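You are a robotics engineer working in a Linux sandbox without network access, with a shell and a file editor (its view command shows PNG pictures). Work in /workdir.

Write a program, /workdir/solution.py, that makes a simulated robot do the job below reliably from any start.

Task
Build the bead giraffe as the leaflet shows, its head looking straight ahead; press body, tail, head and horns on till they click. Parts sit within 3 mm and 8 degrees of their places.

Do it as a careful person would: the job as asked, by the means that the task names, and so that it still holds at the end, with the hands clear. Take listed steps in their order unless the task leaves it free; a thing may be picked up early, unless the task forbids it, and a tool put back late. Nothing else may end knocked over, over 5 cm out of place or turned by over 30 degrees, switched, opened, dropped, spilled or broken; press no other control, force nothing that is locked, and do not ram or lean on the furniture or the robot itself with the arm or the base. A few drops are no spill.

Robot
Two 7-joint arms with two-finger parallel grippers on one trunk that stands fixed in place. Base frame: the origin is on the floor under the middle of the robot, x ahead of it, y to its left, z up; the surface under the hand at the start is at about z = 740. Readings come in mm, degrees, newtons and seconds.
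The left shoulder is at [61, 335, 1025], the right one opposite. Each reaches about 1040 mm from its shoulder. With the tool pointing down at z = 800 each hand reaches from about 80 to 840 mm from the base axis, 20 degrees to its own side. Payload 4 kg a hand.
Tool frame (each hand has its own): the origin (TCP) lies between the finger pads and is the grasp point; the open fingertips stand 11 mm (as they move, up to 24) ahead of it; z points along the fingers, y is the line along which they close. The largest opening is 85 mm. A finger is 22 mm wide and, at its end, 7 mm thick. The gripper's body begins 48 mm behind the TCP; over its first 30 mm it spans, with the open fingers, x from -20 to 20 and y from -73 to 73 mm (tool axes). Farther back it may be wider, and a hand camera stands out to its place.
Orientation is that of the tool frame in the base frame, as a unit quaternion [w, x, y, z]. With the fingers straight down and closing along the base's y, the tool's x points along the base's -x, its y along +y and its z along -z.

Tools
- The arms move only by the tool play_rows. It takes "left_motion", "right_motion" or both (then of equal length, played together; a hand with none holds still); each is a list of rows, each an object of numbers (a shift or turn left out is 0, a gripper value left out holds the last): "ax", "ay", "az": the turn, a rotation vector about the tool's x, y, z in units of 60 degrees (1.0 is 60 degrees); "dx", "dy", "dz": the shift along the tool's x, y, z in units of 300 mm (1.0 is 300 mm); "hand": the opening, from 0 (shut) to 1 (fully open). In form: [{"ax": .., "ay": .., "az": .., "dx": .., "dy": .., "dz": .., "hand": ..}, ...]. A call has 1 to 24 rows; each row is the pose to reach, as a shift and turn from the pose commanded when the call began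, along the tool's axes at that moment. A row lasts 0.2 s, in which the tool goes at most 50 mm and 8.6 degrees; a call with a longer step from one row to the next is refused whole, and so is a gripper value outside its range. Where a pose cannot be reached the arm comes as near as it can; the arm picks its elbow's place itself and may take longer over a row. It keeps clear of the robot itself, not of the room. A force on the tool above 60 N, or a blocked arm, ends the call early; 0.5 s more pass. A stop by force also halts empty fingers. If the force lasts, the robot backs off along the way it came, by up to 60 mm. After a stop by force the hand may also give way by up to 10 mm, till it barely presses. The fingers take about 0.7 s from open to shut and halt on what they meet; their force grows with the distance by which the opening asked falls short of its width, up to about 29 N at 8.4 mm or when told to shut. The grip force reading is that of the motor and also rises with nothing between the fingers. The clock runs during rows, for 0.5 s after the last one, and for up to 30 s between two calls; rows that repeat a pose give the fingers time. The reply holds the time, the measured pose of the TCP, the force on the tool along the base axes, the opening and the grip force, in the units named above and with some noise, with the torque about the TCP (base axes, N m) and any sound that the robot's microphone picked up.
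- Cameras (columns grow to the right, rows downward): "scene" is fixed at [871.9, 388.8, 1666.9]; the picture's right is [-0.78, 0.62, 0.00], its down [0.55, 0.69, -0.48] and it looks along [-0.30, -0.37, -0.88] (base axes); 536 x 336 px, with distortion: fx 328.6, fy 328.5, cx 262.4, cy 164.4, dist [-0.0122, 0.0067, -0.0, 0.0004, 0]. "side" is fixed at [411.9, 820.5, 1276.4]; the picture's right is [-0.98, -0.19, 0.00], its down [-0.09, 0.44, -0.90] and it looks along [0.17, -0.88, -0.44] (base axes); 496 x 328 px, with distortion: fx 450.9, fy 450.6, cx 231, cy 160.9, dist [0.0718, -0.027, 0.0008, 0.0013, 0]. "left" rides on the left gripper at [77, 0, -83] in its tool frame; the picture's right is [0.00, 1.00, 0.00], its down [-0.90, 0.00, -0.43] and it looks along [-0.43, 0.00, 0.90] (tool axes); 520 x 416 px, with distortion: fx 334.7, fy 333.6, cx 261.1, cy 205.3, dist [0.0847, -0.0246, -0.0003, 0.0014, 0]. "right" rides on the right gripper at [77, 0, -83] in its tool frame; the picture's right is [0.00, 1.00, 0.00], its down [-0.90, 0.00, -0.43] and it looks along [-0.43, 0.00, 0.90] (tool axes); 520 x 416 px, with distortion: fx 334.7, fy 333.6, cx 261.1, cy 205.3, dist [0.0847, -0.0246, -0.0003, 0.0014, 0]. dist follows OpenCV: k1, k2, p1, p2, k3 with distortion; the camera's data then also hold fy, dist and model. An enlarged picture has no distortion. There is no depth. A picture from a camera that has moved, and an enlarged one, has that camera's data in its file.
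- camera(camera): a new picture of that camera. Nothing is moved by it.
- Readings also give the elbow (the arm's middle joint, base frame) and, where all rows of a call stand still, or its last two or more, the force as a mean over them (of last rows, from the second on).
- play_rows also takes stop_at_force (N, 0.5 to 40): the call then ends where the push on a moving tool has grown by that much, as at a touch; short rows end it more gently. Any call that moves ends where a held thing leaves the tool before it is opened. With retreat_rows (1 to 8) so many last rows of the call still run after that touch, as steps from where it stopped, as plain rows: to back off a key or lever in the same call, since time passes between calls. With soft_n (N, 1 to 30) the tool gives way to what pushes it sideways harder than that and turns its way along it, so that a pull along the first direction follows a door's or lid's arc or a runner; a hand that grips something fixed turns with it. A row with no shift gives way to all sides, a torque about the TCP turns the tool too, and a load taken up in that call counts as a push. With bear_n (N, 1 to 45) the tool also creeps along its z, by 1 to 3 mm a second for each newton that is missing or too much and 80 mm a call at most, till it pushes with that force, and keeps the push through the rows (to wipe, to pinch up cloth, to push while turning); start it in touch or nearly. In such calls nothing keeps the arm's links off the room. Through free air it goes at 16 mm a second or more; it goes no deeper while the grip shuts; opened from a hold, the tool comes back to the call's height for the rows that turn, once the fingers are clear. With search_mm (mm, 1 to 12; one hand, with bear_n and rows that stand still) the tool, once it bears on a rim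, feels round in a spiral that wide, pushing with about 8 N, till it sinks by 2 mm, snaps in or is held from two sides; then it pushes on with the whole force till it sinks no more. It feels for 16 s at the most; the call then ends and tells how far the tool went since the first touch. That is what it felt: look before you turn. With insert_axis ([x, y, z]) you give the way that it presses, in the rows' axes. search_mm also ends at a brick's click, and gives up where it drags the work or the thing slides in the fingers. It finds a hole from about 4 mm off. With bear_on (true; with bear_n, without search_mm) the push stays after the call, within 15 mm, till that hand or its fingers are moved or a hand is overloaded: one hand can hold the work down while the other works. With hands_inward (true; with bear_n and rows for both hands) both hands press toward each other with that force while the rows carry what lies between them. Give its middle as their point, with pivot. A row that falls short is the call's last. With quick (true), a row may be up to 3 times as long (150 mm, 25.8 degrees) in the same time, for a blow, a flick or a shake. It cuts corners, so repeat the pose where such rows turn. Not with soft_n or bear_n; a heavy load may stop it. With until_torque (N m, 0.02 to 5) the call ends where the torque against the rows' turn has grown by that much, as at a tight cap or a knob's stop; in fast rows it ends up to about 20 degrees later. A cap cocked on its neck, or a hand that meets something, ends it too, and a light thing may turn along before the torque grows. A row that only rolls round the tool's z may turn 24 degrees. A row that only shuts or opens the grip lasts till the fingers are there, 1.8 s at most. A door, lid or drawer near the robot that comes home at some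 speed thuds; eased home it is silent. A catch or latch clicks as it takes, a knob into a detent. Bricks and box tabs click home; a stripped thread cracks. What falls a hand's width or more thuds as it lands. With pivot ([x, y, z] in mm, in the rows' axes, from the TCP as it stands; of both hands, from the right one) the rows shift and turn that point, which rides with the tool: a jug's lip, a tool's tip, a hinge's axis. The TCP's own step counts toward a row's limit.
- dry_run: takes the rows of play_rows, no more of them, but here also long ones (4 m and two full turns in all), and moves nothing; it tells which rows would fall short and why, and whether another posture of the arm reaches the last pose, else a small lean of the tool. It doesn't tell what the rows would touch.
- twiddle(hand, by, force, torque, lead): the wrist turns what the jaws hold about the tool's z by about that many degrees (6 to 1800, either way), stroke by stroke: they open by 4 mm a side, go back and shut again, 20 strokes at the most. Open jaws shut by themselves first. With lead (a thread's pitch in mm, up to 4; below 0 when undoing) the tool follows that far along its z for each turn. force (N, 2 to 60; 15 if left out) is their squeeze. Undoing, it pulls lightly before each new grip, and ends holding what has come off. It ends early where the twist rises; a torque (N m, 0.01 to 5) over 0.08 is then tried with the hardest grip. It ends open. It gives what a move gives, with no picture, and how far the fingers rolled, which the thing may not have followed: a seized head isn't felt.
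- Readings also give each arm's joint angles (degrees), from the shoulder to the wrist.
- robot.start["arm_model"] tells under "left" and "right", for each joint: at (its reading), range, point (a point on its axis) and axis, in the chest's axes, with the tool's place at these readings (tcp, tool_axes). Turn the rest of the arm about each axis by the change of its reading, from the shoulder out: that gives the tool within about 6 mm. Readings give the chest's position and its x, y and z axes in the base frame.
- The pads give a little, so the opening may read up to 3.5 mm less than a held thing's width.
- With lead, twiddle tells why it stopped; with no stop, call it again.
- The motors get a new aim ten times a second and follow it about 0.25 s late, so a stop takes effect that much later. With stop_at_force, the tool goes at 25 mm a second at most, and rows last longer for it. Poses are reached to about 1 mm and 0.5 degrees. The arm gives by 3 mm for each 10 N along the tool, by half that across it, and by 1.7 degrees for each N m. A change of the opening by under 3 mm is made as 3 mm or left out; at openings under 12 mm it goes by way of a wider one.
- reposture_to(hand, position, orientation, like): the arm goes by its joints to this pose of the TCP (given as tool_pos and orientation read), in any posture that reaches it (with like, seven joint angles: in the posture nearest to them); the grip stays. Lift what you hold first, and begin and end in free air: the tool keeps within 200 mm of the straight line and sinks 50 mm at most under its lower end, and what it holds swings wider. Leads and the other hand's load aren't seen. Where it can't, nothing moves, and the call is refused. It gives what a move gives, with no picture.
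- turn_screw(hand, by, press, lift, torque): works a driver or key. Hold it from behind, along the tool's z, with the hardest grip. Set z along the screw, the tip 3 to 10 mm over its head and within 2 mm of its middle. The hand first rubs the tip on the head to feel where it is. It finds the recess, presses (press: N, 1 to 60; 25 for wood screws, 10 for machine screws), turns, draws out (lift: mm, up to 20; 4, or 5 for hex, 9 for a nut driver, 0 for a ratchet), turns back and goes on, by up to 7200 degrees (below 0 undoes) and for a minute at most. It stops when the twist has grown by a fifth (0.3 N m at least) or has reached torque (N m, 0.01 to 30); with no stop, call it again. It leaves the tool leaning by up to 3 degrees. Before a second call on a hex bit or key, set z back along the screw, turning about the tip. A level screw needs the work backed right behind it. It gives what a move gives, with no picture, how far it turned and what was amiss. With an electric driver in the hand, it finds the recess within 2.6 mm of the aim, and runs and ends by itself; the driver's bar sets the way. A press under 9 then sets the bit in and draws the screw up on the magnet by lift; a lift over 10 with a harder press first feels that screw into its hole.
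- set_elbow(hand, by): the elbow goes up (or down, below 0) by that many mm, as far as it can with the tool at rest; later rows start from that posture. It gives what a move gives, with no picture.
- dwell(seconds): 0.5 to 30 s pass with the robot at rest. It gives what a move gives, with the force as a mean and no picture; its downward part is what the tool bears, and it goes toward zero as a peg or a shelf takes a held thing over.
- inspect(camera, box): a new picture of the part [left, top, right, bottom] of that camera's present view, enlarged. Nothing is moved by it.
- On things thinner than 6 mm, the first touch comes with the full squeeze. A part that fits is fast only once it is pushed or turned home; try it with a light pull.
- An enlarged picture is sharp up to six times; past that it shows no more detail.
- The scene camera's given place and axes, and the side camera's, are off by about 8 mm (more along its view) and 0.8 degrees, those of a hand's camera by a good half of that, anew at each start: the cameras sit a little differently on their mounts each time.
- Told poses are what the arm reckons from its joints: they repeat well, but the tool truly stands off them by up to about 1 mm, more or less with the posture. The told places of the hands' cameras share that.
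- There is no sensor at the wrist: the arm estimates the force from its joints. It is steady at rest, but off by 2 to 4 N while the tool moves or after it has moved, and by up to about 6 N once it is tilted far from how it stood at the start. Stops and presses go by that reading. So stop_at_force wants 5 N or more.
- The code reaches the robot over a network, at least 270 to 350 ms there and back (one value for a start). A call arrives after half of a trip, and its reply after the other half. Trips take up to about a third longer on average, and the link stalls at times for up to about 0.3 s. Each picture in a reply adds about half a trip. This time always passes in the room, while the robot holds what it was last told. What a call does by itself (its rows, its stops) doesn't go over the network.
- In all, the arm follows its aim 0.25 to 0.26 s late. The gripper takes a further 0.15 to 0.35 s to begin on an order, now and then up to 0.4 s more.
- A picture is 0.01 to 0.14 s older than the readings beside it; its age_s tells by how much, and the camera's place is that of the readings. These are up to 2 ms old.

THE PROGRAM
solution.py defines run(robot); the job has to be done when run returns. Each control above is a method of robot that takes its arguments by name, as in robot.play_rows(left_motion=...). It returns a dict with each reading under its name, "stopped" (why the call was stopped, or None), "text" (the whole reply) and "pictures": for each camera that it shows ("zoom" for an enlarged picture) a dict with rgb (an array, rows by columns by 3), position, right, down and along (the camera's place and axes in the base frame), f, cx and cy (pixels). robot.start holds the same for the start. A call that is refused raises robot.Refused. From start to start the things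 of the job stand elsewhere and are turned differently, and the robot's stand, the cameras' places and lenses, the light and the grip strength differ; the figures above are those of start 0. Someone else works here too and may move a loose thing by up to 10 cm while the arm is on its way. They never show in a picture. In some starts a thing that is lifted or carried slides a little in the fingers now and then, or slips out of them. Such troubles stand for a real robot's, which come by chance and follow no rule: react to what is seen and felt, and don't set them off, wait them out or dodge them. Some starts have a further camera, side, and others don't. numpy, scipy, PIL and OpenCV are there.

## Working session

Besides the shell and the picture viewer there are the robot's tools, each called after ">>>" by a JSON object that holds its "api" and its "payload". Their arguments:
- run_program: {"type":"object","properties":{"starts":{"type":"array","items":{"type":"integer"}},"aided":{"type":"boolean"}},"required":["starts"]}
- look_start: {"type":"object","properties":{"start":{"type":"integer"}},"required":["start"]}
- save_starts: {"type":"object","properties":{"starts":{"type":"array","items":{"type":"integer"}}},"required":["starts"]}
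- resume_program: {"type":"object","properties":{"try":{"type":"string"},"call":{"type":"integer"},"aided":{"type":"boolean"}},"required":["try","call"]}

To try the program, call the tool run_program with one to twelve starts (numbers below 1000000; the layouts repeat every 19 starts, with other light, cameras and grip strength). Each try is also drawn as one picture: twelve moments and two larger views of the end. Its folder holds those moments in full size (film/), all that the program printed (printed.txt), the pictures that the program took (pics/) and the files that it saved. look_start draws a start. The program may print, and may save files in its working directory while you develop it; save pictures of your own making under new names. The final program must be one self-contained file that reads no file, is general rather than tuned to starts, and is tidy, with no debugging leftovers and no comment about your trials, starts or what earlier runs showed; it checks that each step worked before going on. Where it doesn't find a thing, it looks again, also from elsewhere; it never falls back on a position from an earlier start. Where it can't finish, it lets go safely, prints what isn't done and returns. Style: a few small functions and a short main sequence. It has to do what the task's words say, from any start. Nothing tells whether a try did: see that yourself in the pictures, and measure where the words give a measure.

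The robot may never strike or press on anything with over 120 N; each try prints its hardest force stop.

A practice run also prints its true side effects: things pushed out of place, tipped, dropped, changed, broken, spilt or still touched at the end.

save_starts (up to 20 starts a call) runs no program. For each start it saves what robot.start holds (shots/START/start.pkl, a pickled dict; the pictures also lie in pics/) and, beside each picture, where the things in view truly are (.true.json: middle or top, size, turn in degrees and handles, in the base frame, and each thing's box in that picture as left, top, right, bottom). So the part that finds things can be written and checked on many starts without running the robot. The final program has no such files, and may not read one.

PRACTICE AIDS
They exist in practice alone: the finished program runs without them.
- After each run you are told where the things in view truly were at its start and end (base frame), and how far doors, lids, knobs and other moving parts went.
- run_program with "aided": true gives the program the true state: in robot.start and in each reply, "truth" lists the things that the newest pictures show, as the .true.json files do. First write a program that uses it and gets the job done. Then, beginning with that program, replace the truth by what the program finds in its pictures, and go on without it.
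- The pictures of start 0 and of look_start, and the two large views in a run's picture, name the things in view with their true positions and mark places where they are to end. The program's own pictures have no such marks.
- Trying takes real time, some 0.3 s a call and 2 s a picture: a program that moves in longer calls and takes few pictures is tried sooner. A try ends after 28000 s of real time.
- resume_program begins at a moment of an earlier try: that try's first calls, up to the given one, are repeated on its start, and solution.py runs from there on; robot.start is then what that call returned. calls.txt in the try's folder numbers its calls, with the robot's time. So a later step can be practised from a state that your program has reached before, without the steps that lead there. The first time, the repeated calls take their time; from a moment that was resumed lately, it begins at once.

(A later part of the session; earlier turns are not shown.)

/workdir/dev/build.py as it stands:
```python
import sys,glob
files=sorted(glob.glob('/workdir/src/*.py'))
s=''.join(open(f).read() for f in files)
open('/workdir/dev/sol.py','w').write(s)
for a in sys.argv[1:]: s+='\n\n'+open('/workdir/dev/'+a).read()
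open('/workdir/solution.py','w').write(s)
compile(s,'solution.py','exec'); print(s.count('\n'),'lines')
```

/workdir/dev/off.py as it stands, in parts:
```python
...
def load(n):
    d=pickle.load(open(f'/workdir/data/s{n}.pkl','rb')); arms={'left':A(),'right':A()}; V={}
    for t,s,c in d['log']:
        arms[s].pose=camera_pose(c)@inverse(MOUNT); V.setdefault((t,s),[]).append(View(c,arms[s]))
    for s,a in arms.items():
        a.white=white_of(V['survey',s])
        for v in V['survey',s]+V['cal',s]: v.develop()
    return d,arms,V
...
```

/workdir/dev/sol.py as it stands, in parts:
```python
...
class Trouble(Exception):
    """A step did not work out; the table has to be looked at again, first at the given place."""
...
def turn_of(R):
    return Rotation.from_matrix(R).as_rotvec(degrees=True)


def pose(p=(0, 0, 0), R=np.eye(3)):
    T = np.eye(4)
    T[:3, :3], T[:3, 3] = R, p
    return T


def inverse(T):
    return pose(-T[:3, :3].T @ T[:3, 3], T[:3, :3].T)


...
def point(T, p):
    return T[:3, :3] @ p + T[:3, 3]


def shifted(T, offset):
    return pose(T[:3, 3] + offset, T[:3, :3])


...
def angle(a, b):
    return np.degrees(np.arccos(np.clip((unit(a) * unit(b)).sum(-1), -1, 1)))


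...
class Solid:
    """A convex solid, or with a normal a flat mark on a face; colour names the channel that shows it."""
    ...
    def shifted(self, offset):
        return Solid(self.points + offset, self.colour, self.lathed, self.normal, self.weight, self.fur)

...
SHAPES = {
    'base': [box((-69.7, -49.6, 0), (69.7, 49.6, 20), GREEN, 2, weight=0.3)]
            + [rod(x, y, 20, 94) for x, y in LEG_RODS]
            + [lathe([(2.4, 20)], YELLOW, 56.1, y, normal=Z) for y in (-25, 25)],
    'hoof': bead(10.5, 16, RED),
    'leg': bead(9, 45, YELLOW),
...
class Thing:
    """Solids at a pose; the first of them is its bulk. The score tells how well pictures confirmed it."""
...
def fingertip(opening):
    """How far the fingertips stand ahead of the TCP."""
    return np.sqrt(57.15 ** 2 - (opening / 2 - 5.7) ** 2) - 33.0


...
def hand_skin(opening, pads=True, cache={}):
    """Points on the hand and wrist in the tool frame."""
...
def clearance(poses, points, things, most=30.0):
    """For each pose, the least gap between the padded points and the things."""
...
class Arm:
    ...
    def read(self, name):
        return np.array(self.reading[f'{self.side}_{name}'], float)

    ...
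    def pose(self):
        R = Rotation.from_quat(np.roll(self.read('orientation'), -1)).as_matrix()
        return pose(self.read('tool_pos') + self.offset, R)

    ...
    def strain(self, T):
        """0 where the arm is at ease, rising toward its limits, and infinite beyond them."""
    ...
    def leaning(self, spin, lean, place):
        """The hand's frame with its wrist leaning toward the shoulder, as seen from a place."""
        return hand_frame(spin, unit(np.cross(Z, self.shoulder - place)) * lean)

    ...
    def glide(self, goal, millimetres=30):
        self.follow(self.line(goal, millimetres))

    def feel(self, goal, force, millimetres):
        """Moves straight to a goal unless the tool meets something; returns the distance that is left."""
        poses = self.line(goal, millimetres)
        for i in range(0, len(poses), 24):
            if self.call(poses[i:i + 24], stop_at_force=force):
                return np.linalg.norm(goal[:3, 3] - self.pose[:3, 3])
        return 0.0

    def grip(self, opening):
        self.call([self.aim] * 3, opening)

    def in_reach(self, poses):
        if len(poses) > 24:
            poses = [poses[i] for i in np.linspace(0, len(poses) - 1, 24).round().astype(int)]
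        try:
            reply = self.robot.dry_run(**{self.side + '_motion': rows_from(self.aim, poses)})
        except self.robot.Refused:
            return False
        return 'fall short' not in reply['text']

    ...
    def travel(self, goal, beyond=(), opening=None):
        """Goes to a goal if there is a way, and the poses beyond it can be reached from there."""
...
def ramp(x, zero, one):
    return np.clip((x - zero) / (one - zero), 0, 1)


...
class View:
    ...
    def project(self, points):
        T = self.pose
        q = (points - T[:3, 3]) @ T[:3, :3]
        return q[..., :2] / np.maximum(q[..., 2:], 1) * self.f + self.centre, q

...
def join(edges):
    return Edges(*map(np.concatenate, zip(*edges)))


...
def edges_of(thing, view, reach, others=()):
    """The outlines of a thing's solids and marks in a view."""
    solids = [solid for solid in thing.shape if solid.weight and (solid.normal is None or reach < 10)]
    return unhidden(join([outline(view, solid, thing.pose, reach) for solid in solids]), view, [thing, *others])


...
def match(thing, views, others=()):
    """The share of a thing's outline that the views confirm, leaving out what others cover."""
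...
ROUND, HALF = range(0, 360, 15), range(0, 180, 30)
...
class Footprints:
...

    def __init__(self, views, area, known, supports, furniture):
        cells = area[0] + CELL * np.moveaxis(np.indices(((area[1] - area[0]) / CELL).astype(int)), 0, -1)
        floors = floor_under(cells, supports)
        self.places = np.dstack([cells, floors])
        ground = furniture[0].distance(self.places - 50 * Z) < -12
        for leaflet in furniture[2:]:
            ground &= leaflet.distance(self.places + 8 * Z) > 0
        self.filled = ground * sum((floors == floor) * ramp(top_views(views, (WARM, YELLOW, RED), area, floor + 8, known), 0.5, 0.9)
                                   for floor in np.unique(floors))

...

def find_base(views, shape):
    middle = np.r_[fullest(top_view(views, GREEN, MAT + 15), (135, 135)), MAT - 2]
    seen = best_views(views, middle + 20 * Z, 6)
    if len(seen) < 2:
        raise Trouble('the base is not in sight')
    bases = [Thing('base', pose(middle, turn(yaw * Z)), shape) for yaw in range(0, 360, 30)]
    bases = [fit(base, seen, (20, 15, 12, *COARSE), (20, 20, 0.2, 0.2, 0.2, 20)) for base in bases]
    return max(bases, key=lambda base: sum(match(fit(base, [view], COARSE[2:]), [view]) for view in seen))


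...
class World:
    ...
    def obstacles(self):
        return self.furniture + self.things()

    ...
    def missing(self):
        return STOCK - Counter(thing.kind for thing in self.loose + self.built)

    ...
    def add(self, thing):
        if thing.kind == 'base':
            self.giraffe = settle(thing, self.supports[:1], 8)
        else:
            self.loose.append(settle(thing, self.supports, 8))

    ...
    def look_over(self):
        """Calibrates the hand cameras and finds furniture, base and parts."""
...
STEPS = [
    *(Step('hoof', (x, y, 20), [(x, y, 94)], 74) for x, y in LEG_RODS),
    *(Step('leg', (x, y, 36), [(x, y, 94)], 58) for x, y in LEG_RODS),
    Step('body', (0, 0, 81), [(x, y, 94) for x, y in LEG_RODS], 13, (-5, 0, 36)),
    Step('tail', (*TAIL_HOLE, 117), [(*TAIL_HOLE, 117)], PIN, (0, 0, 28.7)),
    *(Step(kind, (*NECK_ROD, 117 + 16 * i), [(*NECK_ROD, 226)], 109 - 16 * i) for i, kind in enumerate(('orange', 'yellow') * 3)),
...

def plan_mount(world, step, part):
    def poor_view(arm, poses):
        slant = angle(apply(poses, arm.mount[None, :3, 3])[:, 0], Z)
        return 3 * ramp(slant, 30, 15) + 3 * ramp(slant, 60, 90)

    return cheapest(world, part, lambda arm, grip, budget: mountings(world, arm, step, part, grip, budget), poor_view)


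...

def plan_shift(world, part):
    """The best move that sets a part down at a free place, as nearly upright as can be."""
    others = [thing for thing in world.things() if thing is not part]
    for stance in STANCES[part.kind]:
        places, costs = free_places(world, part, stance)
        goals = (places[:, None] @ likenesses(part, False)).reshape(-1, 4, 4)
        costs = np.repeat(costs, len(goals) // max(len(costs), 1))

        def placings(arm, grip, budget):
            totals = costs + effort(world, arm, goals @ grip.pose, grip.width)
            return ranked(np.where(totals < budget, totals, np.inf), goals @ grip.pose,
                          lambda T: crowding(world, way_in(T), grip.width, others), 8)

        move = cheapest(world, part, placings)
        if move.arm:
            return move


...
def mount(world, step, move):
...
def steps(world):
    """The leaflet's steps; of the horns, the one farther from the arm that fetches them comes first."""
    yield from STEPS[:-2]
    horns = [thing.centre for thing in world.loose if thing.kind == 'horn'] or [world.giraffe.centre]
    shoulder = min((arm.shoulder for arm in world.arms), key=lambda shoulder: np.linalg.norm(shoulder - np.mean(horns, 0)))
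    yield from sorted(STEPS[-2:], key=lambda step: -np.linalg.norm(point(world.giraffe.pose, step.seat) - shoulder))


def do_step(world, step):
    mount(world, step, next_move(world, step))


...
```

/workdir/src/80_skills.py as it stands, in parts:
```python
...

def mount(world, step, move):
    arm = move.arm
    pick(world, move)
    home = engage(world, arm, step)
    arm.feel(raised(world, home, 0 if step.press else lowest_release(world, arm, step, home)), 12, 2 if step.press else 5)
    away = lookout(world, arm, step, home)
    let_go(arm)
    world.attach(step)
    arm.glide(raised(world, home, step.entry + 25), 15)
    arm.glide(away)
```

```bash
cd /workdir; head -c 1800 runs/014_start0/calls.txt; echo; tail -n 3 runs/014_start0/calls.txt | cut -c1-300; ls runs/014_start0/pics | head -8; ls runs/014_start0/pics | wc -l; cat runs/011_start0/printed.txt | head -30; du -sh runs data; df -h /workdir | tail -1
```

```text
1 0.2 s dry_run
2 2.7 s play_rows
3 4.1 s play_rows
4 5.3 s play_rows
5 6.6 s play_rows
6 7.8 s play_rows
7 9.1 s play_rows
8 10.3 s play_rows
9 11.7 s play_rows
10 13.0 s play_rows
11 14.2 s play_rows
12 15.5 s play_rows
13 16.7 s play_rows
14 17.9 s play_rows
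15 19.4 s play_rows
16 20.6 s play_rows
17 21.9 s play_rows
18 23.1 s play_rows
19 24.4 s play_rows
20 25.6 s play_rows
21 27.0 s play_rows
22 28.3 s play_rows
23 29.5 s play_rows
24 30.8 s play_rows
25 32.0 s play_rows
26 33.2 s play_rows
27 34.5 s play_rows
28 35.7 s play_rows
29 36.9 s play_rows
30 38.2 s play_rows
31 39.4 s play_rows
32 40.7 s play_rows
33 41.9 s play_rows
34 43.2 s play_rows
35 45.2 s play_rows
36 47.3 s play_rows
37 49.3 s play_rows
38 51.3 s play_rows
39 53.4 s play_rows
40 53.8 s dry_run
41 58.6 s play_rows
42 61.0 s play_rows
43 62.5 s play_rows
44 63.8 s play_rows
45 65.0 s play_rows
46 66.2 s play_rows
47 67.5 s play_rows
48 68.8 s play_rows
49 70.2 s play_rows
50 71.4 s play_rows
51 72.7 s play_rows
52 73.9 s play_rows
53 75.1 s play_rows
54 76.4 s play_rows
55 77.8 s play_rows
56 79.1 s play_rows
57 80.3 s play_rows
58 81.6 s play_rows
59 82.8 s play_rows
60 84.1 s play_rows
61 85.6 s play_rows
62 86.8 s play_rows
63 88.0 s play_rows
64 89.3 s play_rows
65 90.5 s play_rows
66 91.7 s play_rows
67 93.0 s play_rows
68 94.2 s play_rows
69 95.5 s play_rows
70 96.7 s play_rows
71 97.9 s play_rows
72 99.2 s play_rows
73 100.4 s play_rows
74 101.7 s play_rows
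75 103.7 s play_rows
76 105.7 s play_rows
77 107.8 s play_rows
78 109.8 s play_rows
79 111.9 s play_rows

77 107.8 s play_rows
78 109.8 s play_rows
79 111.9 s play_rows
000_left.json
000_left.png
000_right.json
000_right.png
000_scene.json
000_scene.png
000_side.json
000_side.png
8
grip t=13 [560.2 106.1 773.3] F [-0.6  1.9  1. ] open 20.8 | None | left joints allow a turn about the tool's z of: [60.0, -360.0]
dict_keys(['stopped', 'text', 'time', 'left_tool_pos', 'left_orientation', 'left_contact_force', 'left_mean force', 'left_moment', 'left_opening', 'left_grip_force', 'left_joint angles', 'left_elbow', 'right_tool_pos', 'right_orientation', 'right_contact_force', 'right_mean force', 'right_moment', 'right_opening', 'right_grip_force', 'right_joint angles', 'right_elbow', "left joints allow a turn about the tool's z of", 'chest position', 'chest axes', 'truth', 'pictures'])
down (0, 0) t=21 [554.1 -78.  851.8] F [0.  3.7 1.1] open 20.8 | None | left joints allow a turn about the tool's z of: [50.0, -340.0]
down (2, 0) t=26 [556.3 -78.  866.8] F [-0.3  1.3  2.7] open 20.8 | stopped in row 6 (left hand): the force on the tool changed by as much as was asked; the commanded pose now lies on the row's line, as far along as the tool got | left joints allow a turn about the tool's z of: [50.0, -340.0] / stopped in row 6 (left hand): the force on the tool changed by as much as was asked; the commanded pose now lies on the row's line, as far along as the tool got
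search t=30 [555.9 -78.1 860.4] F [0.7 2.1 2.6] open 19.6 | stopped in row 3 (left hand): it sank and bears again, or is held from two sides; the commanded pose is now the measured one | left joints allow a turn about the tool's z of: [50.0, -340.0] / the left tool went since the first touch: [-0.4, 0.1, -6.5] / stopped in row 3 (left hand): it sank and bears again, or is held from two sides; the commanded pose is now the measured one
down (0, 2) t=35 [554.8 -75.8 866.4] F [2.1 2.8 1.8] open 19.6 | stopped in row 6 (left hand): the force on the tool changed by as much as was asked; the commanded pose now lies on the row's line, as far along as the tool got | left joints allow a turn about the tool's z of: [50.0, -340.0] / stopped in row 6 (left hand): the force on the tool changed by as much as was asked; the commanded pose now lies on the row's line, as far along as the tool got
search t=52 [560.1 -75.4 863.2] F [2.2 3.8 8.2] open 19.6 | None | left joints allow a turn about the tool's z of: [50.0, -340.0] / the left tool went since the first touch: [5.2, 0.9, -3.1]
down (3, 0) t=57 [556.6 -78.6 863.6] F [0.2 1.3 2.6] open 19.6 | stopped in row 7 (left hand): the force on the tool changed by as much as was asked; the commanded pose now lies on the row's line, as far along as the tool got | left joints allow a turn about the tool's z of: [50.0, -340.0] / stopped in row 7 (left hand): the force on the tool changed by as much as was asked; the commanded pose now lies on the row's line, as far along as the tool got
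search t=67 [557.2 -79.4 793.6] F [-0.7  1.8  2.6] open 19.6 | stopped in row 3 (left hand): it sank and bears again, or is held from two sides; the commanded pose is now the measured one | left joints allow a turn about the tool's z of: [60.0, -340.0] / the left tool went since the first touch: [0.7, -0.9, -69.9] / stopped in row 3 (left hand): it sank and bears again, or is held from two sides; the commanded pose is now the measured one
down (0, 3.5) t=73 [554.6 -74.5 851.7] F [1.5 2.1 0.2] open 19.6 | None | left joints allow a turn about the tool's z of: [50.0, -340.0]
last t=79 [553.5 -78.4 841.7] F [1.  1.4 1.2] open 19.6 | None | left joints allow a turn about the tool's z of: [50.0, -340.0]
last t=84 [554.1 -78.  793.7] F [-1.   1.2  1.5] open 19.6 | stopped in row 17 (left hand): the force on the tool changed by as much as was asked; the commanded pose now lies on the row's line, as far along as the tool got | left joints allow a turn about the tool's z of: [60.0, -340.0] / stopped in row 17 (left hand): the force on the tool changed by as much as was asked; the commanded pose now lies on the row's line, as far along as the tool got
open t=85 [554.1 -78.1 793.6] F [-1.1  0.7  0.7] open 31.6 | None | left joints allow a turn about the tool's z of: [60.0, -340.0]
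[([395.0, 123.0, 748.0], 171.0, 0), ([495.0, -144.0, 754.0], -121.0, 0), ([292.0, 116.0, 748.0], 31.0, 0), ([552.0, -78.0, 774.0], 111.0, 0)]
1.3G	runs
629M	data
/dev/vda        252G  3.3G   78G   5% /
```

```bash
cd /workdir; head -20 runs/012_start0/calls.txt; wc -l runs/012_start0/calls.txt; tail -n 2 runs/012_start0/calls.txt; ls runs/012_start0/pics | head -20; ls runs/012_start0/pics | wc -l; ls -la runs/012_start0
```

```text
1 0.2 s dry_run
2 4.1 s play_rows
3 4.4 s dry_run
4 9.2 s play_rows
5 9.5 s inspect
6 10.0 s inspect
7 10.6 s dry_run
8 13.2 s play_rows
9 13.5 s inspect
10 14.0 s inspect
11 14.5 s dry_run
12 17.0 s play_rows
13 17.3 s inspect
14 17.8 s inspect
15 18.4 s dry_run
16 21.2 s play_rows
17 21.6 s inspect
18 22.1 s inspect
19 22.6 s dry_run
20 24.8 s play_rows
122 runs/012_start0/calls.txt
121 154.7 s dry_run
122 158.7 s play_rows
000_left.json
000_left.png
000_right.json
000_right.png
000_scene.json
000_scene.png
000_side.json
000_side.png
006_zoom.json
006_zoom.png
007_zoom.json
007_zoom.png
010_zoom.json
010_zoom.png
011_zoom.json
011_zoom.png
015_zoom.json
015_zoom.png
016_zoom.json
016_zoom.png
108
total 35556
drwxr-xr-x  4 agent agent     4096 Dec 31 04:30 .
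drwxr-xr-x 35 agent agent     4096 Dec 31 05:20 ..
-rw-r--r--  1 agent agent     2322 Jan  1  1970 calls.txt
drwxr-xr-x  2 agent agent     4096 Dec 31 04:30 film
-rw-r--r--  1 agent agent  1476879 Jan  1  1970 film.png
drwxr-xr-x  2 agent agent     4096 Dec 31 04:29 pics
-rw-r--r--  1 agent agent        0 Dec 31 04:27 printed.txt
-rw-r--r--  1 agent agent    21741 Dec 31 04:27 solution.py
-rw-r--r--  1 agent agent 34878492 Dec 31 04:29 survey.pkl
```

```bash
cd /workdir; cat > dev/h.py <<'EOF'
import pickle, sys, time, os, traceback
np.set_printoptions(precision=1, suppress=True, linewidth=200)
cv2.setNumThreads(1)
LOG = None
def log(*a):
    global LOG
    LOG = LOG or open('log.txt', 'w')
    print(*a, file=LOG, flush=True)
class Proxy:
    def __init__(s, robot, n=0):
        s.robot, s.n, s.start, s.Refused, s.last = robot, n, robot.start, robot.Refused, robot.start
    def __getattr__(s, name):
        def f(**k):
            st = [x.name for x in traceback.extract_stack()[:-1] if x.name not in ('call', 'follow', 'picture', '<listcomp>', '<genexpr>', 'wrapped')]
            st = st[st.index('run') + 1:] if 'run' in st else st
            try: r = getattr(s.robot, name)(**k)
            except s.Refused as e:
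                s.n += 1; log(s.n, 'REFUSED', name, '>'.join(st[-3:]), e); raise
            s.n += 1
            if name == 'play_rows':
                side = 'left' if 'left_motion' in k else 'right'
                extra = [l for l in r['text'].split('\n') if l and not l.startswith(('time', 'left_', 'right_', 'chest', 'truth', 'left joints', 'right joints'))]
                log(s.n, 't%.0f' % r['time'], '>'.join(st[-3:]), side[0], len(k[side + '_motion']), np.array(r[side + '_tool_pos']), 'F', np.array(r[side + '_contact_force']), 'o', r[side + '_opening'], '|'.join(extra)[:260])
                s.last = r
            elif name == 'dry_run':
                if 'fall short' in r['text']: log(s.n, 'dry', '>'.join(st[-3:]), r['text'][:200].replace('\n', ' '))
            else: log(s.n, name, '>'.join(st[-3:]))
            if r.get('truth'): s.truth = r['truth']
            return r
        return f
def pack(t):
    if t is None: return None
    return (t.kind, t.pose, t.score, None if t.shape is SHAPES.get(t.kind) else [(s.points, s.colour, s.lathed, s.normal, s.weight, s.fur) for s in t.shape])
def unpack(d):
    if d is None: return None
    t = Thing(d[0], d[1], d[3] and [Solid(*s) for s in d[3]]); t.score = d[2]; return t
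ARM_KEYS = 'offset aim readings mount lens correction white source barred'.split()
def save(world, tag):
    n = world.arms[0].robot.n
    d = dict(n=n, tag=tag, furniture=list(map(pack, world.furniture)), giraffe=pack(world.giraffe), loose=list(map(pack, world.loose)),
             built=[STEPS.index(s) for s in world.built], start={k: v for k, v in START.items() if k != 'truth'},
             arms=[{**{k: getattr(a, k) for k in ARM_KEYS}, 'load': pack(a.load), 'reading': {k: v for k, v in a.reading.items() if k != 'pictures'}} for a in world.arms])
    pickle.dump(d, open(f'cp{n}.pkl', 'wb')); log('CHECKPOINT', n, tag)
def restore(robot, path):
    global START
    d = pickle.load(open(path, 'rb')); START = d['start']
    p = Proxy(robot, d['n']) if robot else Proxy(type('R', (), dict(start=START, Refused=Exception)), d['n'])
    p.start = START; w = World(p)
    w.furniture, w.giraffe, w.loose = list(map(unpack, d['furniture'])), unpack(d['giraffe']), list(map(unpack, d['loose']))
    w.built = [STEPS[i] for i in d['built']]
    for a, s in zip(w.arms, d['arms']):
        a.__dict__.update(s); a.load = unpack(s['load'])
    return w
def fresh(robot):
    global START
    START = robot.start
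    return World(Proxy(robot))
def tilt(t): return angle(t.pose[:3, 2], Z)
def yaw(t): return np.degrees(np.arctan2(t.pose[1, 0], t.pose[0, 0]))
def show(t): return f'{t.kind}{t.centre} y{yaw(t):.1f} t{tilt(t):.1f} s{t.score:.2f}'
def desc(m):
    if not m or not m.arm: return 'NONE'
    G = m.grip.pose; mid = point(G, [0, 0, fingertip(m.grip.width)])
    return f"{m.arm.side[0]} c{m.cost:.1f} w{m.grip.width:.0f} tip{mid} lean{angle(m.take[:3,2],-Z):.0f}/{angle(m.put[:3,2],-Z):.0f} b{angle(point(G,m.arm.mount[:3,3]),Z):.0f} {show(m.part)}"
def overlay(view, things, others=(), name=''):
    im = np.clip(view.rgb * 1.3 / view.arm.white, 0, 255).astype(np.uint8)
    for t in things:
        E = edges_of(t, view, 1.5, others)
        for p, o, s, w in zip(view.project(E.place)[0], E.offset, E.strength, E.weight):
            if w > 0: cv2.circle(im, (int(round(p[0])), int(round(p[1]))), 1, (0, 0, 255) if s > .3 and abs(o) < .6 else (255, 0, 255), -1)
    os.makedirs('ov', exist_ok=True)
    cv2.imwrite(f'ov/{view.n:04d}{name}.jpg', im[..., ::-1])
_picture = Arm.picture
def picture(self, box):
    v = _picture(self, box); v.n = self.robot.n; return v
Arm.picture = picture
_fit = fit
def fit(thing, views, reaches, *a, **k):
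    t = _fit(thing, views, reaches, *a, **k)
    caller = sys._getframe(1).f_code.co_name
    if len(views) == 1 and caller not in ('judged', '<lambda>', '<genexpr>', '<listcomp>', 'find_base'):
        others = k.get('others', a[2] if len(a) > 2 else ())
        d = inverse(thing.pose) @ t.pose
        log('  fit', caller, show(t), 'moved', (t.centre - thing.centre).round(2), turn_of(t.pose[:3, :3] @ thing.pose[:3, :3].T), 'match %.2f' % match(t, views, others))
        overlay(views[0], [t], others)
    return t
def spy(name, after=None):
    f = globals()[name]
    def wrapped(*a, **k):
        t = time.process_time(); r = f(*a, **k)
        if after: log('  ' + name, 'cpu%.0f' % (time.process_time() - t), after(r, *a))
        return r
    globals()[name] = wrapped
spy('plan_mount', lambda r, *a: desc(r))
spy('plan_shift', lambda r, *a: desc(r))
def report(world):
    log('giraffe', show(world.giraffe), 'missing', dict(world.missing()))
    for t in world.loose: log('   ', show(t))
    for a in world.arms: log(a.side, a.offset, a.correction[:3, 3], turn_of(a.correction[:3, :3]).round(2))
EOF
cat > dev/m1.py <<'EOF'
RESUME, UNTIL = None, 8
def run(robot):
    t0 = time.time()
    world = restore(robot, RESUME) if RESUME else fresh(robot)
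    try:
        if not RESUME:
            world.look_over(); report(world); save(world, 'looked')
        for step in steps(world):
            if step in world.built: continue
            if len(world.built) >= UNTIL: break
            do_step(world, step); save(world, f'{len(world.built)} {step.kind}')
    except Exception:
        log(traceback.format_exc()); print(traceback.format_exc()[-300:])
    print('real', round(time.time() - t0), 'cpu', round(time.process_time()))
EOF
python3 dev/build.py h.py m1.py
```

```text
1533 lines
```

>>> {"api": "run_program", "payload": {"starts": [0], "aided": true}}

```text
start 0: the program ran to its end; ended at 554 s after 302 calls; force stops 0; side effects: none; picture: runs/015_start0/film.png
truly, at the start (base frame, mm): giraffe base middle [535.0, -45.0, 793.0], turned -90.0 degrees; hoof bead middle [395.0, 123.0, 748.0], turned 171.0 degrees; leg bead middle [627.0, 2.0, 768.0], turned 114.0 degrees; hoof bead middle [495.0, -144.0, 754.0], turned -121.0 degrees; leg bead middle [641.0, 53.0, 768.0], turned -108.0 degrees; hoof bead middle [292.0, 116.0, 748.0], turned 31.0 degrees; leg bead middle [609.0, 158.0, 768.0], turned 62.0 degrees; hoof bead middle [561.0, 106.0, 754.0], turned 99.0 degrees; leg bead middle [646.0, 171.0, 768.0], turned 0.0 degrees; neck bead middle [379.0, -2.0, 748.0], turned 77.0 degrees; neck bead middle [384.0, -176.0, 748.0], turned 68.0 degrees; neck bead middle [450.0, 21.0, 751.0], turned -37.0 degrees; neck bead middle [446.0, -127.0, 748.0], turned 168.0 degrees; neck bead middle [598.0, -168.0, 754.0], turned 118.0 degrees; neck bead middle [691.0, -263.0, 754.0], turned 69.0 degrees; giraffe body middle [713.0, 21.0, 773.0], turned -166.0 degrees
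truly, at the end (base frame, mm): giraffe base middle [534.0, -45.0, 793.0], turned -90.0 degrees; hoof bead middle [547.0, -12.0, 774.0], turned 150.0 degrees; leg bead middle [553.0, -78.0, 804.0], turned 138.0 degrees; hoof bead middle [553.0, -78.0, 774.0], turned 99.0 degrees; leg bead middle [515.0, -78.0, 804.0], turned 82.0 degrees; hoof bead middle [520.0, -12.0, 774.0], turned 0.0 degrees; leg bead middle [547.0, -12.0, 804.0], turned -113.0 degrees; hoof bead middle [515.0, -78.0, 774.0], turned -99.0 degrees; leg bead middle [519.0, -12.0, 804.0], turned -90.0 degrees; neck bead middle [379.0, -2.0, 748.0], turned 77.0 degrees; neck bead middle [384.0, -176.0, 748.0], turned 68.0 degrees; neck bead middle [450.0, 21.0, 751.0], turned -37.0 degrees; neck bead middle [446.0, -127.0, 748.0], turned 168.0 degrees; neck bead middle [598.0, -168.0, 754.0], turned 118.0 degrees; neck bead middle [691.0, -263.0, 754.0], turned 69.0 degrees; giraffe body middle [713.0, 21.0, 773.0], turned -166.0 degrees
real 420 cpu 40
```

```bash
cd /workdir/runs/015_start0; grep -n -A32 '^giraffe' log.txt | cut -c1-200; sed -n '/CHECKPOINT.*looked/,/CHECKPOINT.*2 hoof/p' log.txt | cut -c1-220; grep CHECK log.txt
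```

```text
92:giraffe base[535.2 -45.2 756. ] y-90.0 t0.0 s0.00 missing {}
93-    body[726.7 -31.9 773. ] y-165.4 t90.0 s0.75
94-    block[ 570.  -300.3  754. ] y-180.0 t0.0 s0.81
95-    head[ 694.1 -148.7  760. ] y69.1 t0.0 s0.72
96-    orange[450.4  20.6 751.9] y0.5 t22.2 s0.85
97-    orange[379.3  -1.9 748. ] y4.6 t0.0 s0.84
98-    yellow[ 384.1 -176.5  748. ] y8.8 t0.0 s0.90
99-    orange[ 598. -168.  754.] y1.7 t0.0 s0.83
100-    yellow[ 691.1 -262.9  754. ] y-4.6 t0.0 s0.86
101-    yellow[ 446.2 -127.6  748. ] y-2.4 t0.0 s0.90
102-    tail[ 679.9 -371.6  749. ] y17.9 t79.8 s0.77
103-    leg[645.8 169.9 768.5] y-3.1 t0.0 s0.75
104-    leg[640.8  52.7 768.5] y-3.7 t0.0 s0.81
105-    hoof[395.  122.5 748. ] y-1.4 t0.0 s0.81
106-    leg[609.1 157.4 768.5] y-2.9 t0.0 s0.74
107-    leg[627.    1.7 768.5] y-13.3 t0.0 s0.79
108-    hoof[ 495.7 -143.8  754. ] y10.0 t0.0 s0.79
109-    hoof[561.1 105.6 754. ] y-9.2 t0.0 s0.79
110-    hoof[292.7 115.8 748. ] y12.2 t0.0 s0.77
111-    horn[ 573.6 -406.7  746.2] y-39.5 t88.0 s0.73
112-    horn[ 495.2 -290.1  752.2] y100.9 t87.7 s0.73
113-left [ 0.1 -0.6 -0. ] [ 1.6 -3.5 11.4] [ 0.1  0.2 -0. ]
114-right [-0.1  0.6  0. ] [ 2.3 -0.1 -2.7] [0.4 0.3 0. ]
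115-CHECKPOINT 127 looked
116-  plan_mount cpu0 r c0.1 w21 tip[0.  0.  3.5] lean0/0 b35 hoof[ 495.7 -143.8  754. ] y10.0 t0.0 s0.79
117-129 t209 mount>pick>travel r 20 [ 496.  -100.5  973.3] F [ 0.1  1.5 -0.1] o 38.0 
118-130 t214 mount>pick>travel r 20 [ 495.6 -144.1  973.4] F [-0.5  0.   0.3] o 38.0 
119-131 t216 mount>pick>travel r 8 [ 496.1 -144.2  828.1] F [ 0.3 -1.6  1.1] o 38.0 
120-132 inspect mount>pick>zoom
121-  fit pick hoof[ 495.1 -143.7  754. ] y85.1 t0.0 s0.79 moved [-0.5  0.1 -0. ] [0. 0. 0.] match 0.75
122-133 t219 mount>pick>glide r 6 [ 495.3 -144.   797.6] F [-0.5  0.   2.3] o 38.0 
123-134 t222 mount>pick>feel r 10 [ 495.2 -144.7  773.2] F [-0.2 -1.   1.5] o 38.0 
124-135 t224 mount>pick>grip r 3 [ 495.2 -144.7  773.2] F [ 0.2 -0.2  1.8] o 19.6 
CHECKPOINT 127 looked
  plan_mount cpu0 r c0.1 w21 tip[0.  0.  3.5] lean0/0 b35 hoof[ 495.7 -143.8  754. ] y10.0 t0.0 s0.79
129 t209 mount>pick>travel r 20 [ 496.  -100.5  973.3] F [ 0.1  1.5 -0.1] o 38.0 
130 t214 mount>pick>travel r 20 [ 495.6 -144.1  973.4] F [-0.5  0.   0.3] o 38.0 
131 t216 mount>pick>travel r 8 [ 496.1 -144.2  828.1] F [ 0.3 -1.6  1.1] o 38.0 
132 inspect mount>pick>zoom
  fit pick hoof[ 495.1 -143.7  754. ] y85.1 t0.0 s0.79 moved [-0.5  0.1 -0. ] [0. 0. 0.] match 0.75
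133 t219 mount>pick>glide r 6 [ 495.3 -144.   797.6] F [-0.5  0.   2.3] o 38.0 
134 t222 mount>pick>feel r 10 [ 495.2 -144.7  773.2] F [-0.2 -1.   1.5] o 38.0 
135 t224 mount>pick>grip r 3 [ 495.2 -144.7  773.2] F [ 0.2 -0.2  1.8] o 19.6 
136 t226 mount>pick>glide r 7 [ 495.2 -144.5  798.9] F [-0.4  0.4 -2. ] o 19.6 
138 t231 mount>engage>travel r 20 [ 518.1 -119.7  899.3] F [-1.1 -1.6 -0.7] o 19.6 
139 t236 mount>engage>travel r 20 [554.1 -79.1 899.6] F [-2.  -0.2 -1.2] o 19.6 
140 t237 mount>engage>travel r 2 [553.7 -79.3 899.2] F [-1.5 -0.7  0.2] o 19.6 
141 t238 mount>engage>glide r 2 [554.3 -78.2 898.8] F [-2.4 -0.6 -0.1] o 19.6 
142 inspect engage>sight>zoom
  fit sight hoof[554.6 -78.1 881.2] y-60.0 t1.2 s0.79 moved [ 0.3 -0.2  1.6] [ 0.9  0.6 -0. ] match 0.68
143 inspect engage>sight>zoom
  fit sight base[534.9 -45.3 756. ] y-90.0 t0.0 s0.00 moved [-0.3 -0.1 -0. ] [0.  0.  0.1] match 0.84
144 inspect engage>sight>zoom
  fit sight base[534.9 -45.1 756. ] y-90.0 t0.0 s0.00 moved [ 0.1  0.2 -0. ] [-0. -0.  0.] match 0.95
145 t242 mount>engage>glide r 2 [553.5 -77.8 885.3] F [-0.8 -1.8 -0.2] o 19.6 
146 t244 mount>engage>glide r 6 [553.7 -78.1 869.4] F [-0.7 -1.   2.2] o 19.6 
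147 t247 mount>engage>feel r 13 [553.3 -77.5 859.4] F [-0.6  0.4  1.8] o 19.6 
148 t250 do_step>mount>feel r 9 [553.3 -77.6 829.5] F [-1.   0.3  1.7] o 19.6 
149 t252 mount>let_go>grip r 3 [553.2 -77.7 829.5] F [-1.   0.4  1.8] o 29.6 
150 t254 do_step>mount>glide r 9 [553.4 -78.2 891.1] F [-1.   0.2 -3.3] o 29.6 
151 t255 do_step>mount>glide r 2 [553.8 -78.4 897.3] F [ 0.  -1.2 -0.5] o 29.6 
CHECKPOINT 151 1 hoof
  plan_mount cpu0 l c0.1 w21 tip[0.  0.  3.5] lean0/0 b35 hoof[561.1 105.6 754. ] y-9.2 t0.0 s0.79
153 t260 use>park>travel r 15 [ 328.7 -470.3 1059.7] F [-0.2  1.1  0.6] o 29.6 
155 t265 mount>pick>travel l 18 [561.  105.5 828.5] F [-0.7  1.8  1.9] o 38.0 
156 inspect mount>pick>zoom
  fit pick hoof[561.  105.7 754. ] y-174.0 t0.0 s0.79 moved [-0.   0.1 -0. ] [-0.  -0.   0.2] match 0.77
157 t267 mount>pick>glide l 6 [560.6 105.7 797.5] F [-0.4  2.9  0.3] o 38.0 
158 t270 mount>pick>feel l 10 [561.3 106.1 773.6] F [-1.5  0.8  1.2] o 38.0 
159 t272 mount>pick>grip l 3 [561.3 106.1 773.9] F [-1.5  0.8  1.4] o 20.8 
160 t274 mount>pick>glide l 7 [561.4 105.9 798. ] F [2.4 2.1 0.5] o 20.8 
162 t280 mount>engage>travel l 20 [543.3  32.4 899.9] F [-0.5  1.1  0.9] o 20.8 
163 t284 mount>engage>travel l 20 [515.7 -78.2 900.2] F [-1.2  2.1  0.4] o 20.8 
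164 t286 mount>engage>glide l 2 [515.7 -78.1 900.4] F [-1.1  2.3  0.4] o 20.8 
165 inspect engage>sight>zoom
  fit sight hoof[516.4 -78.5 880.1] y-14.8 t0.2 s0.79 moved [ 0.2  0.3 -0.4] [-0.   0.4 -0. ] match 0.67
166 inspect engage>sight>zoom
  fit sight base[535.2 -46.1 756. ] y-90.2 t0.0 s0.00 moved [ 0.2 -1.  -0. ] [ 0.  -0.  -0.2] match 0.78
167 inspect engage>sight>zoom
  fit sight base[534.9 -45.8 756. ] y-90.2 t0.0 s0.00 moved [-0.3  0.2 -0. ] [-0. -0. -0.] match 0.78
168 t289 mount>engage>glide l 2 [515.7 -78.1 888.6] F [0.4 1.  0.5] o 20.8 
169 t291 mount>engage>glide l 7 [515.1 -78.7 872.6] F [0.5 1.8 1.2] o 20.8 
170 t295 mount>engage>feel l 14 [515.  -78.7 861.7] F [0.4 1.7 0.5] o 20.8 
171 t298 do_step>mount>feel l 14 [514.8 -78.5 809.5] F [-1.3  2.1  1.8] o 20.8 
172 t300 mount>let_go>grip l 3 [515.  -78.5 809.9] F [-1.1  2.1  1.9] o 30.8 
173 t303 do_step>mount>glide l 10 [515.4 -78.4 893.2] F [-0.1  2.7  0. ] o 30.8 
174 t304 do_step>mount>glide l 2 [515.3 -78.7 900.2] F [0.2 1.1 1. ] o 30.8 
CHECKPOINT 174 2 hoof
CHECKPOINT 127 looked
CHECKPOINT 151 1 hoof
CHECKPOINT 174 2 hoof
CHECKPOINT 194 3 hoof
CHECKPOINT 216 4 hoof
CHECKPOINT 238 5 leg
CHECKPOINT 260 6 leg
CHECKPOINT 282 7 leg
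CHECKPOINT 302 8 leg
```

View /workdir/runs/015_start0/film.png

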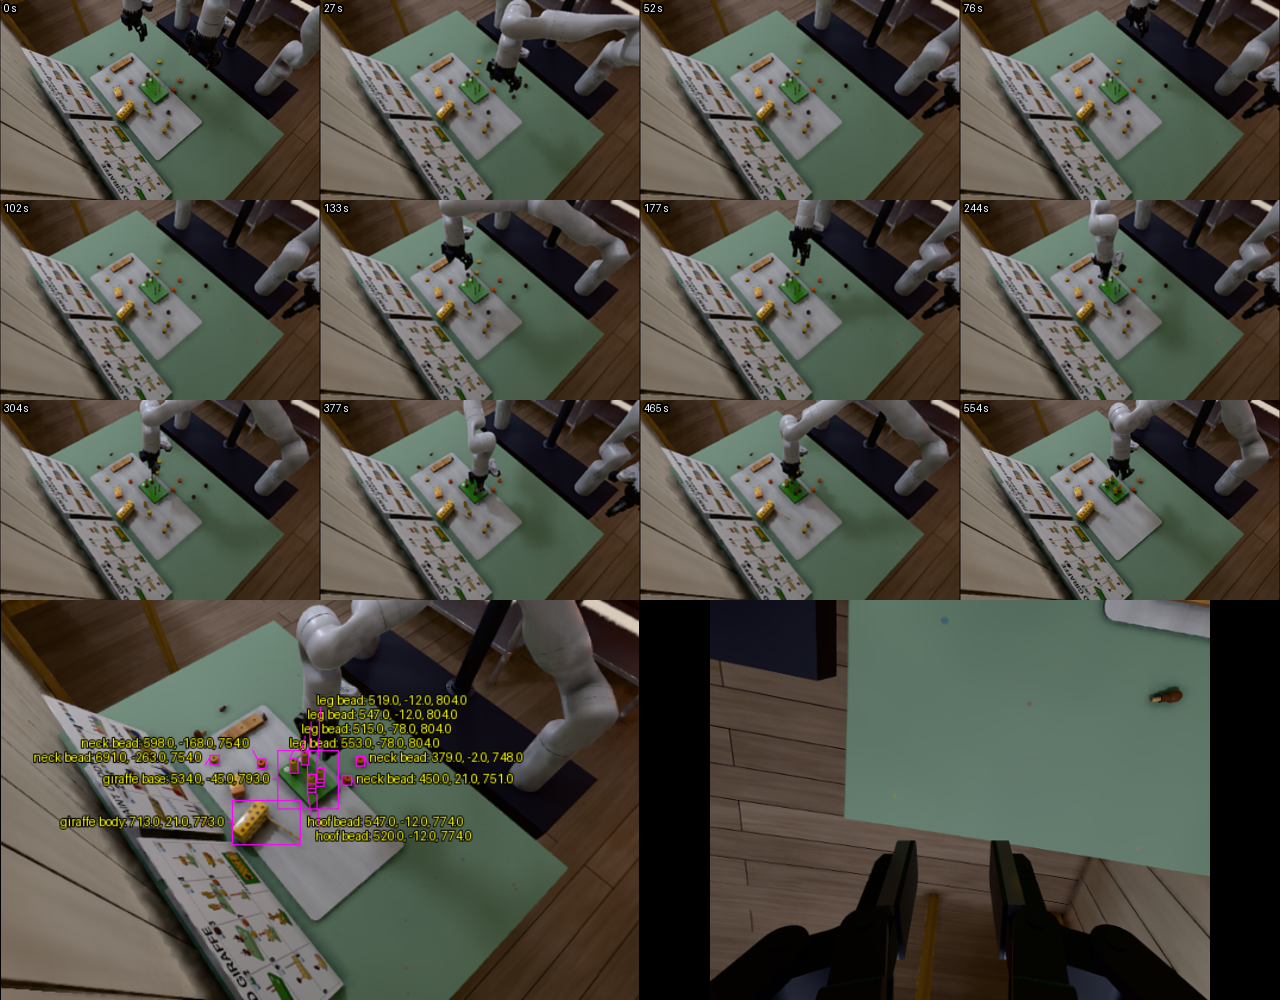

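```bash
cd /workdir; python3 - <<'EOF'
s=open('src/80_skills.py').read()
s=s.replace('''def mount(world, step, move):''','''def press(world, arm, step):
    """Pushes a part with the shut fingertips, a little harder each time, until it clicks; returns whether it did."""
    top = point(world.giraffe.pose, np.add(step.seat, step.press))
    frames = [arm.leaning(spin, lean, top) for spin in ROUND for lean in (0, 8, 16)]
    poses = np.array([pose(top, R) @ pose(-fingertip(0) * Z) for R in frames])
    gaps = clearance(poses + pose(6 * Z) - pose(), hand_skin(0, pads=False), world.obstacles(), 20)
    costs = arm.strain(poses) + arm.strain(poses + pose(45 * Z) - pose()) + angle(poses[:, :3, 2], -Z) / 10 + 3 * ramp(gaps, 20, 0) ** 2
    arm.grip(0)
    for touch in poses[np.argsort(costs)[:6]]:
        if arm.travel(shifted(touch, 30 * Z), [touch]):
            break
    else:
        raise Trouble(f'no way to press the {step.kind}')
    arm.glide(shifted(touch, 12 * Z), 8)
    for _ in range(6):
        arm.feel(shifted(touch, -20 * Z), 10, 1)
        if 'click' in arm.reading['text'] or arm.read('contact_force')[2] > 45:
            break
    arm.glide(shifted(touch, 30 * Z), 10)


def mount(world, step, move):''')
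s=s.replace('''    arm.glide(away)
''','''    arm.glide(away)
    if step.press:
        press(world, arm, step)
''')
open('src/80_skills.py','w').write(s)
EOF
sed -i "1s#.*#RESUME, UNTIL = '/workdir/runs/015_start0/cp302.pkl', 10#" dev/m1.py; python3 dev/build.py h.py m1.py
```

```text
1556 lines
```

>>> {"api": "resume_program", "payload": {"try": "015_start0", "call": 302, "aided": true}}

```text
start 0: the program ran to its end; ended at 715 s after 64 calls; force stops 0; side effects: gi body is still touched; picture: runs/016_start0/film.png
truly, at the start (base frame, mm): giraffe base middle [535.0, -45.0, 793.0], turned -90.0 degrees; hoof bead middle [395.0, 123.0, 748.0], turned 171.0 degrees; leg bead middle [627.0, 2.0, 768.0], turned 114.0 degrees; hoof bead middle [495.0, -144.0, 754.0], turned -121.0 degrees; leg bead middle [641.0, 53.0, 768.0], turned -108.0 degrees; hoof bead middle [292.0, 116.0, 748.0], turned 31.0 degrees; leg bead middle [609.0, 158.0, 768.0], turned 62.0 degrees; hoof bead middle [561.0, 106.0, 754.0], turned 99.0 degrees; leg bead middle [646.0, 171.0, 768.0], turned 0.0 degrees; neck bead middle [379.0, -2.0, 748.0], turned 77.0 degrees; neck bead middle [384.0, -176.0, 748.0], turned 68.0 degrees; neck bead middle [450.0, 21.0, 751.0], turned -37.0 degrees; neck bead middle [446.0, -127.0, 748.0], turned 168.0 degrees; neck bead middle [598.0, -168.0, 754.0], turned 118.0 degrees; neck bead middle [691.0, -263.0, 754.0], turned 69.0 degrees; giraffe body middle [713.0, 21.0, 773.0], turned -166.0 degrees
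truly, at the end (base frame, mm): giraffe base middle [530.0, -64.0, 793.0], turned -94.0 degrees; hoof bead middle [546.0, -32.0, 774.0], turned 145.0 degrees; leg bead middle [546.0, -98.0, 804.0], turned 134.0 degrees; hoof bead middle [546.0, -98.0, 774.0], turned 95.0 degrees; leg bead middle [509.0, -95.0, 804.0], turned 78.0 degrees; hoof bead middle [518.0, -30.0, 774.0], turned -4.0 degrees; leg bead middle [546.0, -32.0, 804.0], turned -117.0 degrees; hoof bead middle [509.0, -96.0, 774.0], turned -104.0 degrees; leg bead middle [518.0, -30.0, 804.0], turned -95.0 degrees; neck bead middle [379.0, -2.0, 748.0], turned 77.0 degrees; neck bead middle [384.0, -176.0, 748.0], turned 68.0 degrees; neck bead middle [450.0, 21.0, 751.0], turned -37.0 degrees; neck bead middle [446.0, -127.0, 748.0], turned 168.0 degrees; neck bead middle [598.0, -168.0, 754.0], turned 118.0 degrees; neck bead middle [691.0, -263.0, 754.0], turned 69.0 degrees; giraffe body middle [315.0, 444.0, 1089.0], turned 61.0 degrees
next_move(world, step))
    ~~~~~^^^^^^^^^^^^^^^^^^^^^^^^^^^^^^^^^^^^^
  File "solution.py", line 1374, in mount
    pick(world, move)
    ~~~~^^^^^^^^^^^^^
  File "solution.py", line 1252, in pick
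    raise Trouble(f'the {part.kind} was missed', part.centre)
<run_path>.Trouble: the tail was missed

real 165 cpu 6
```

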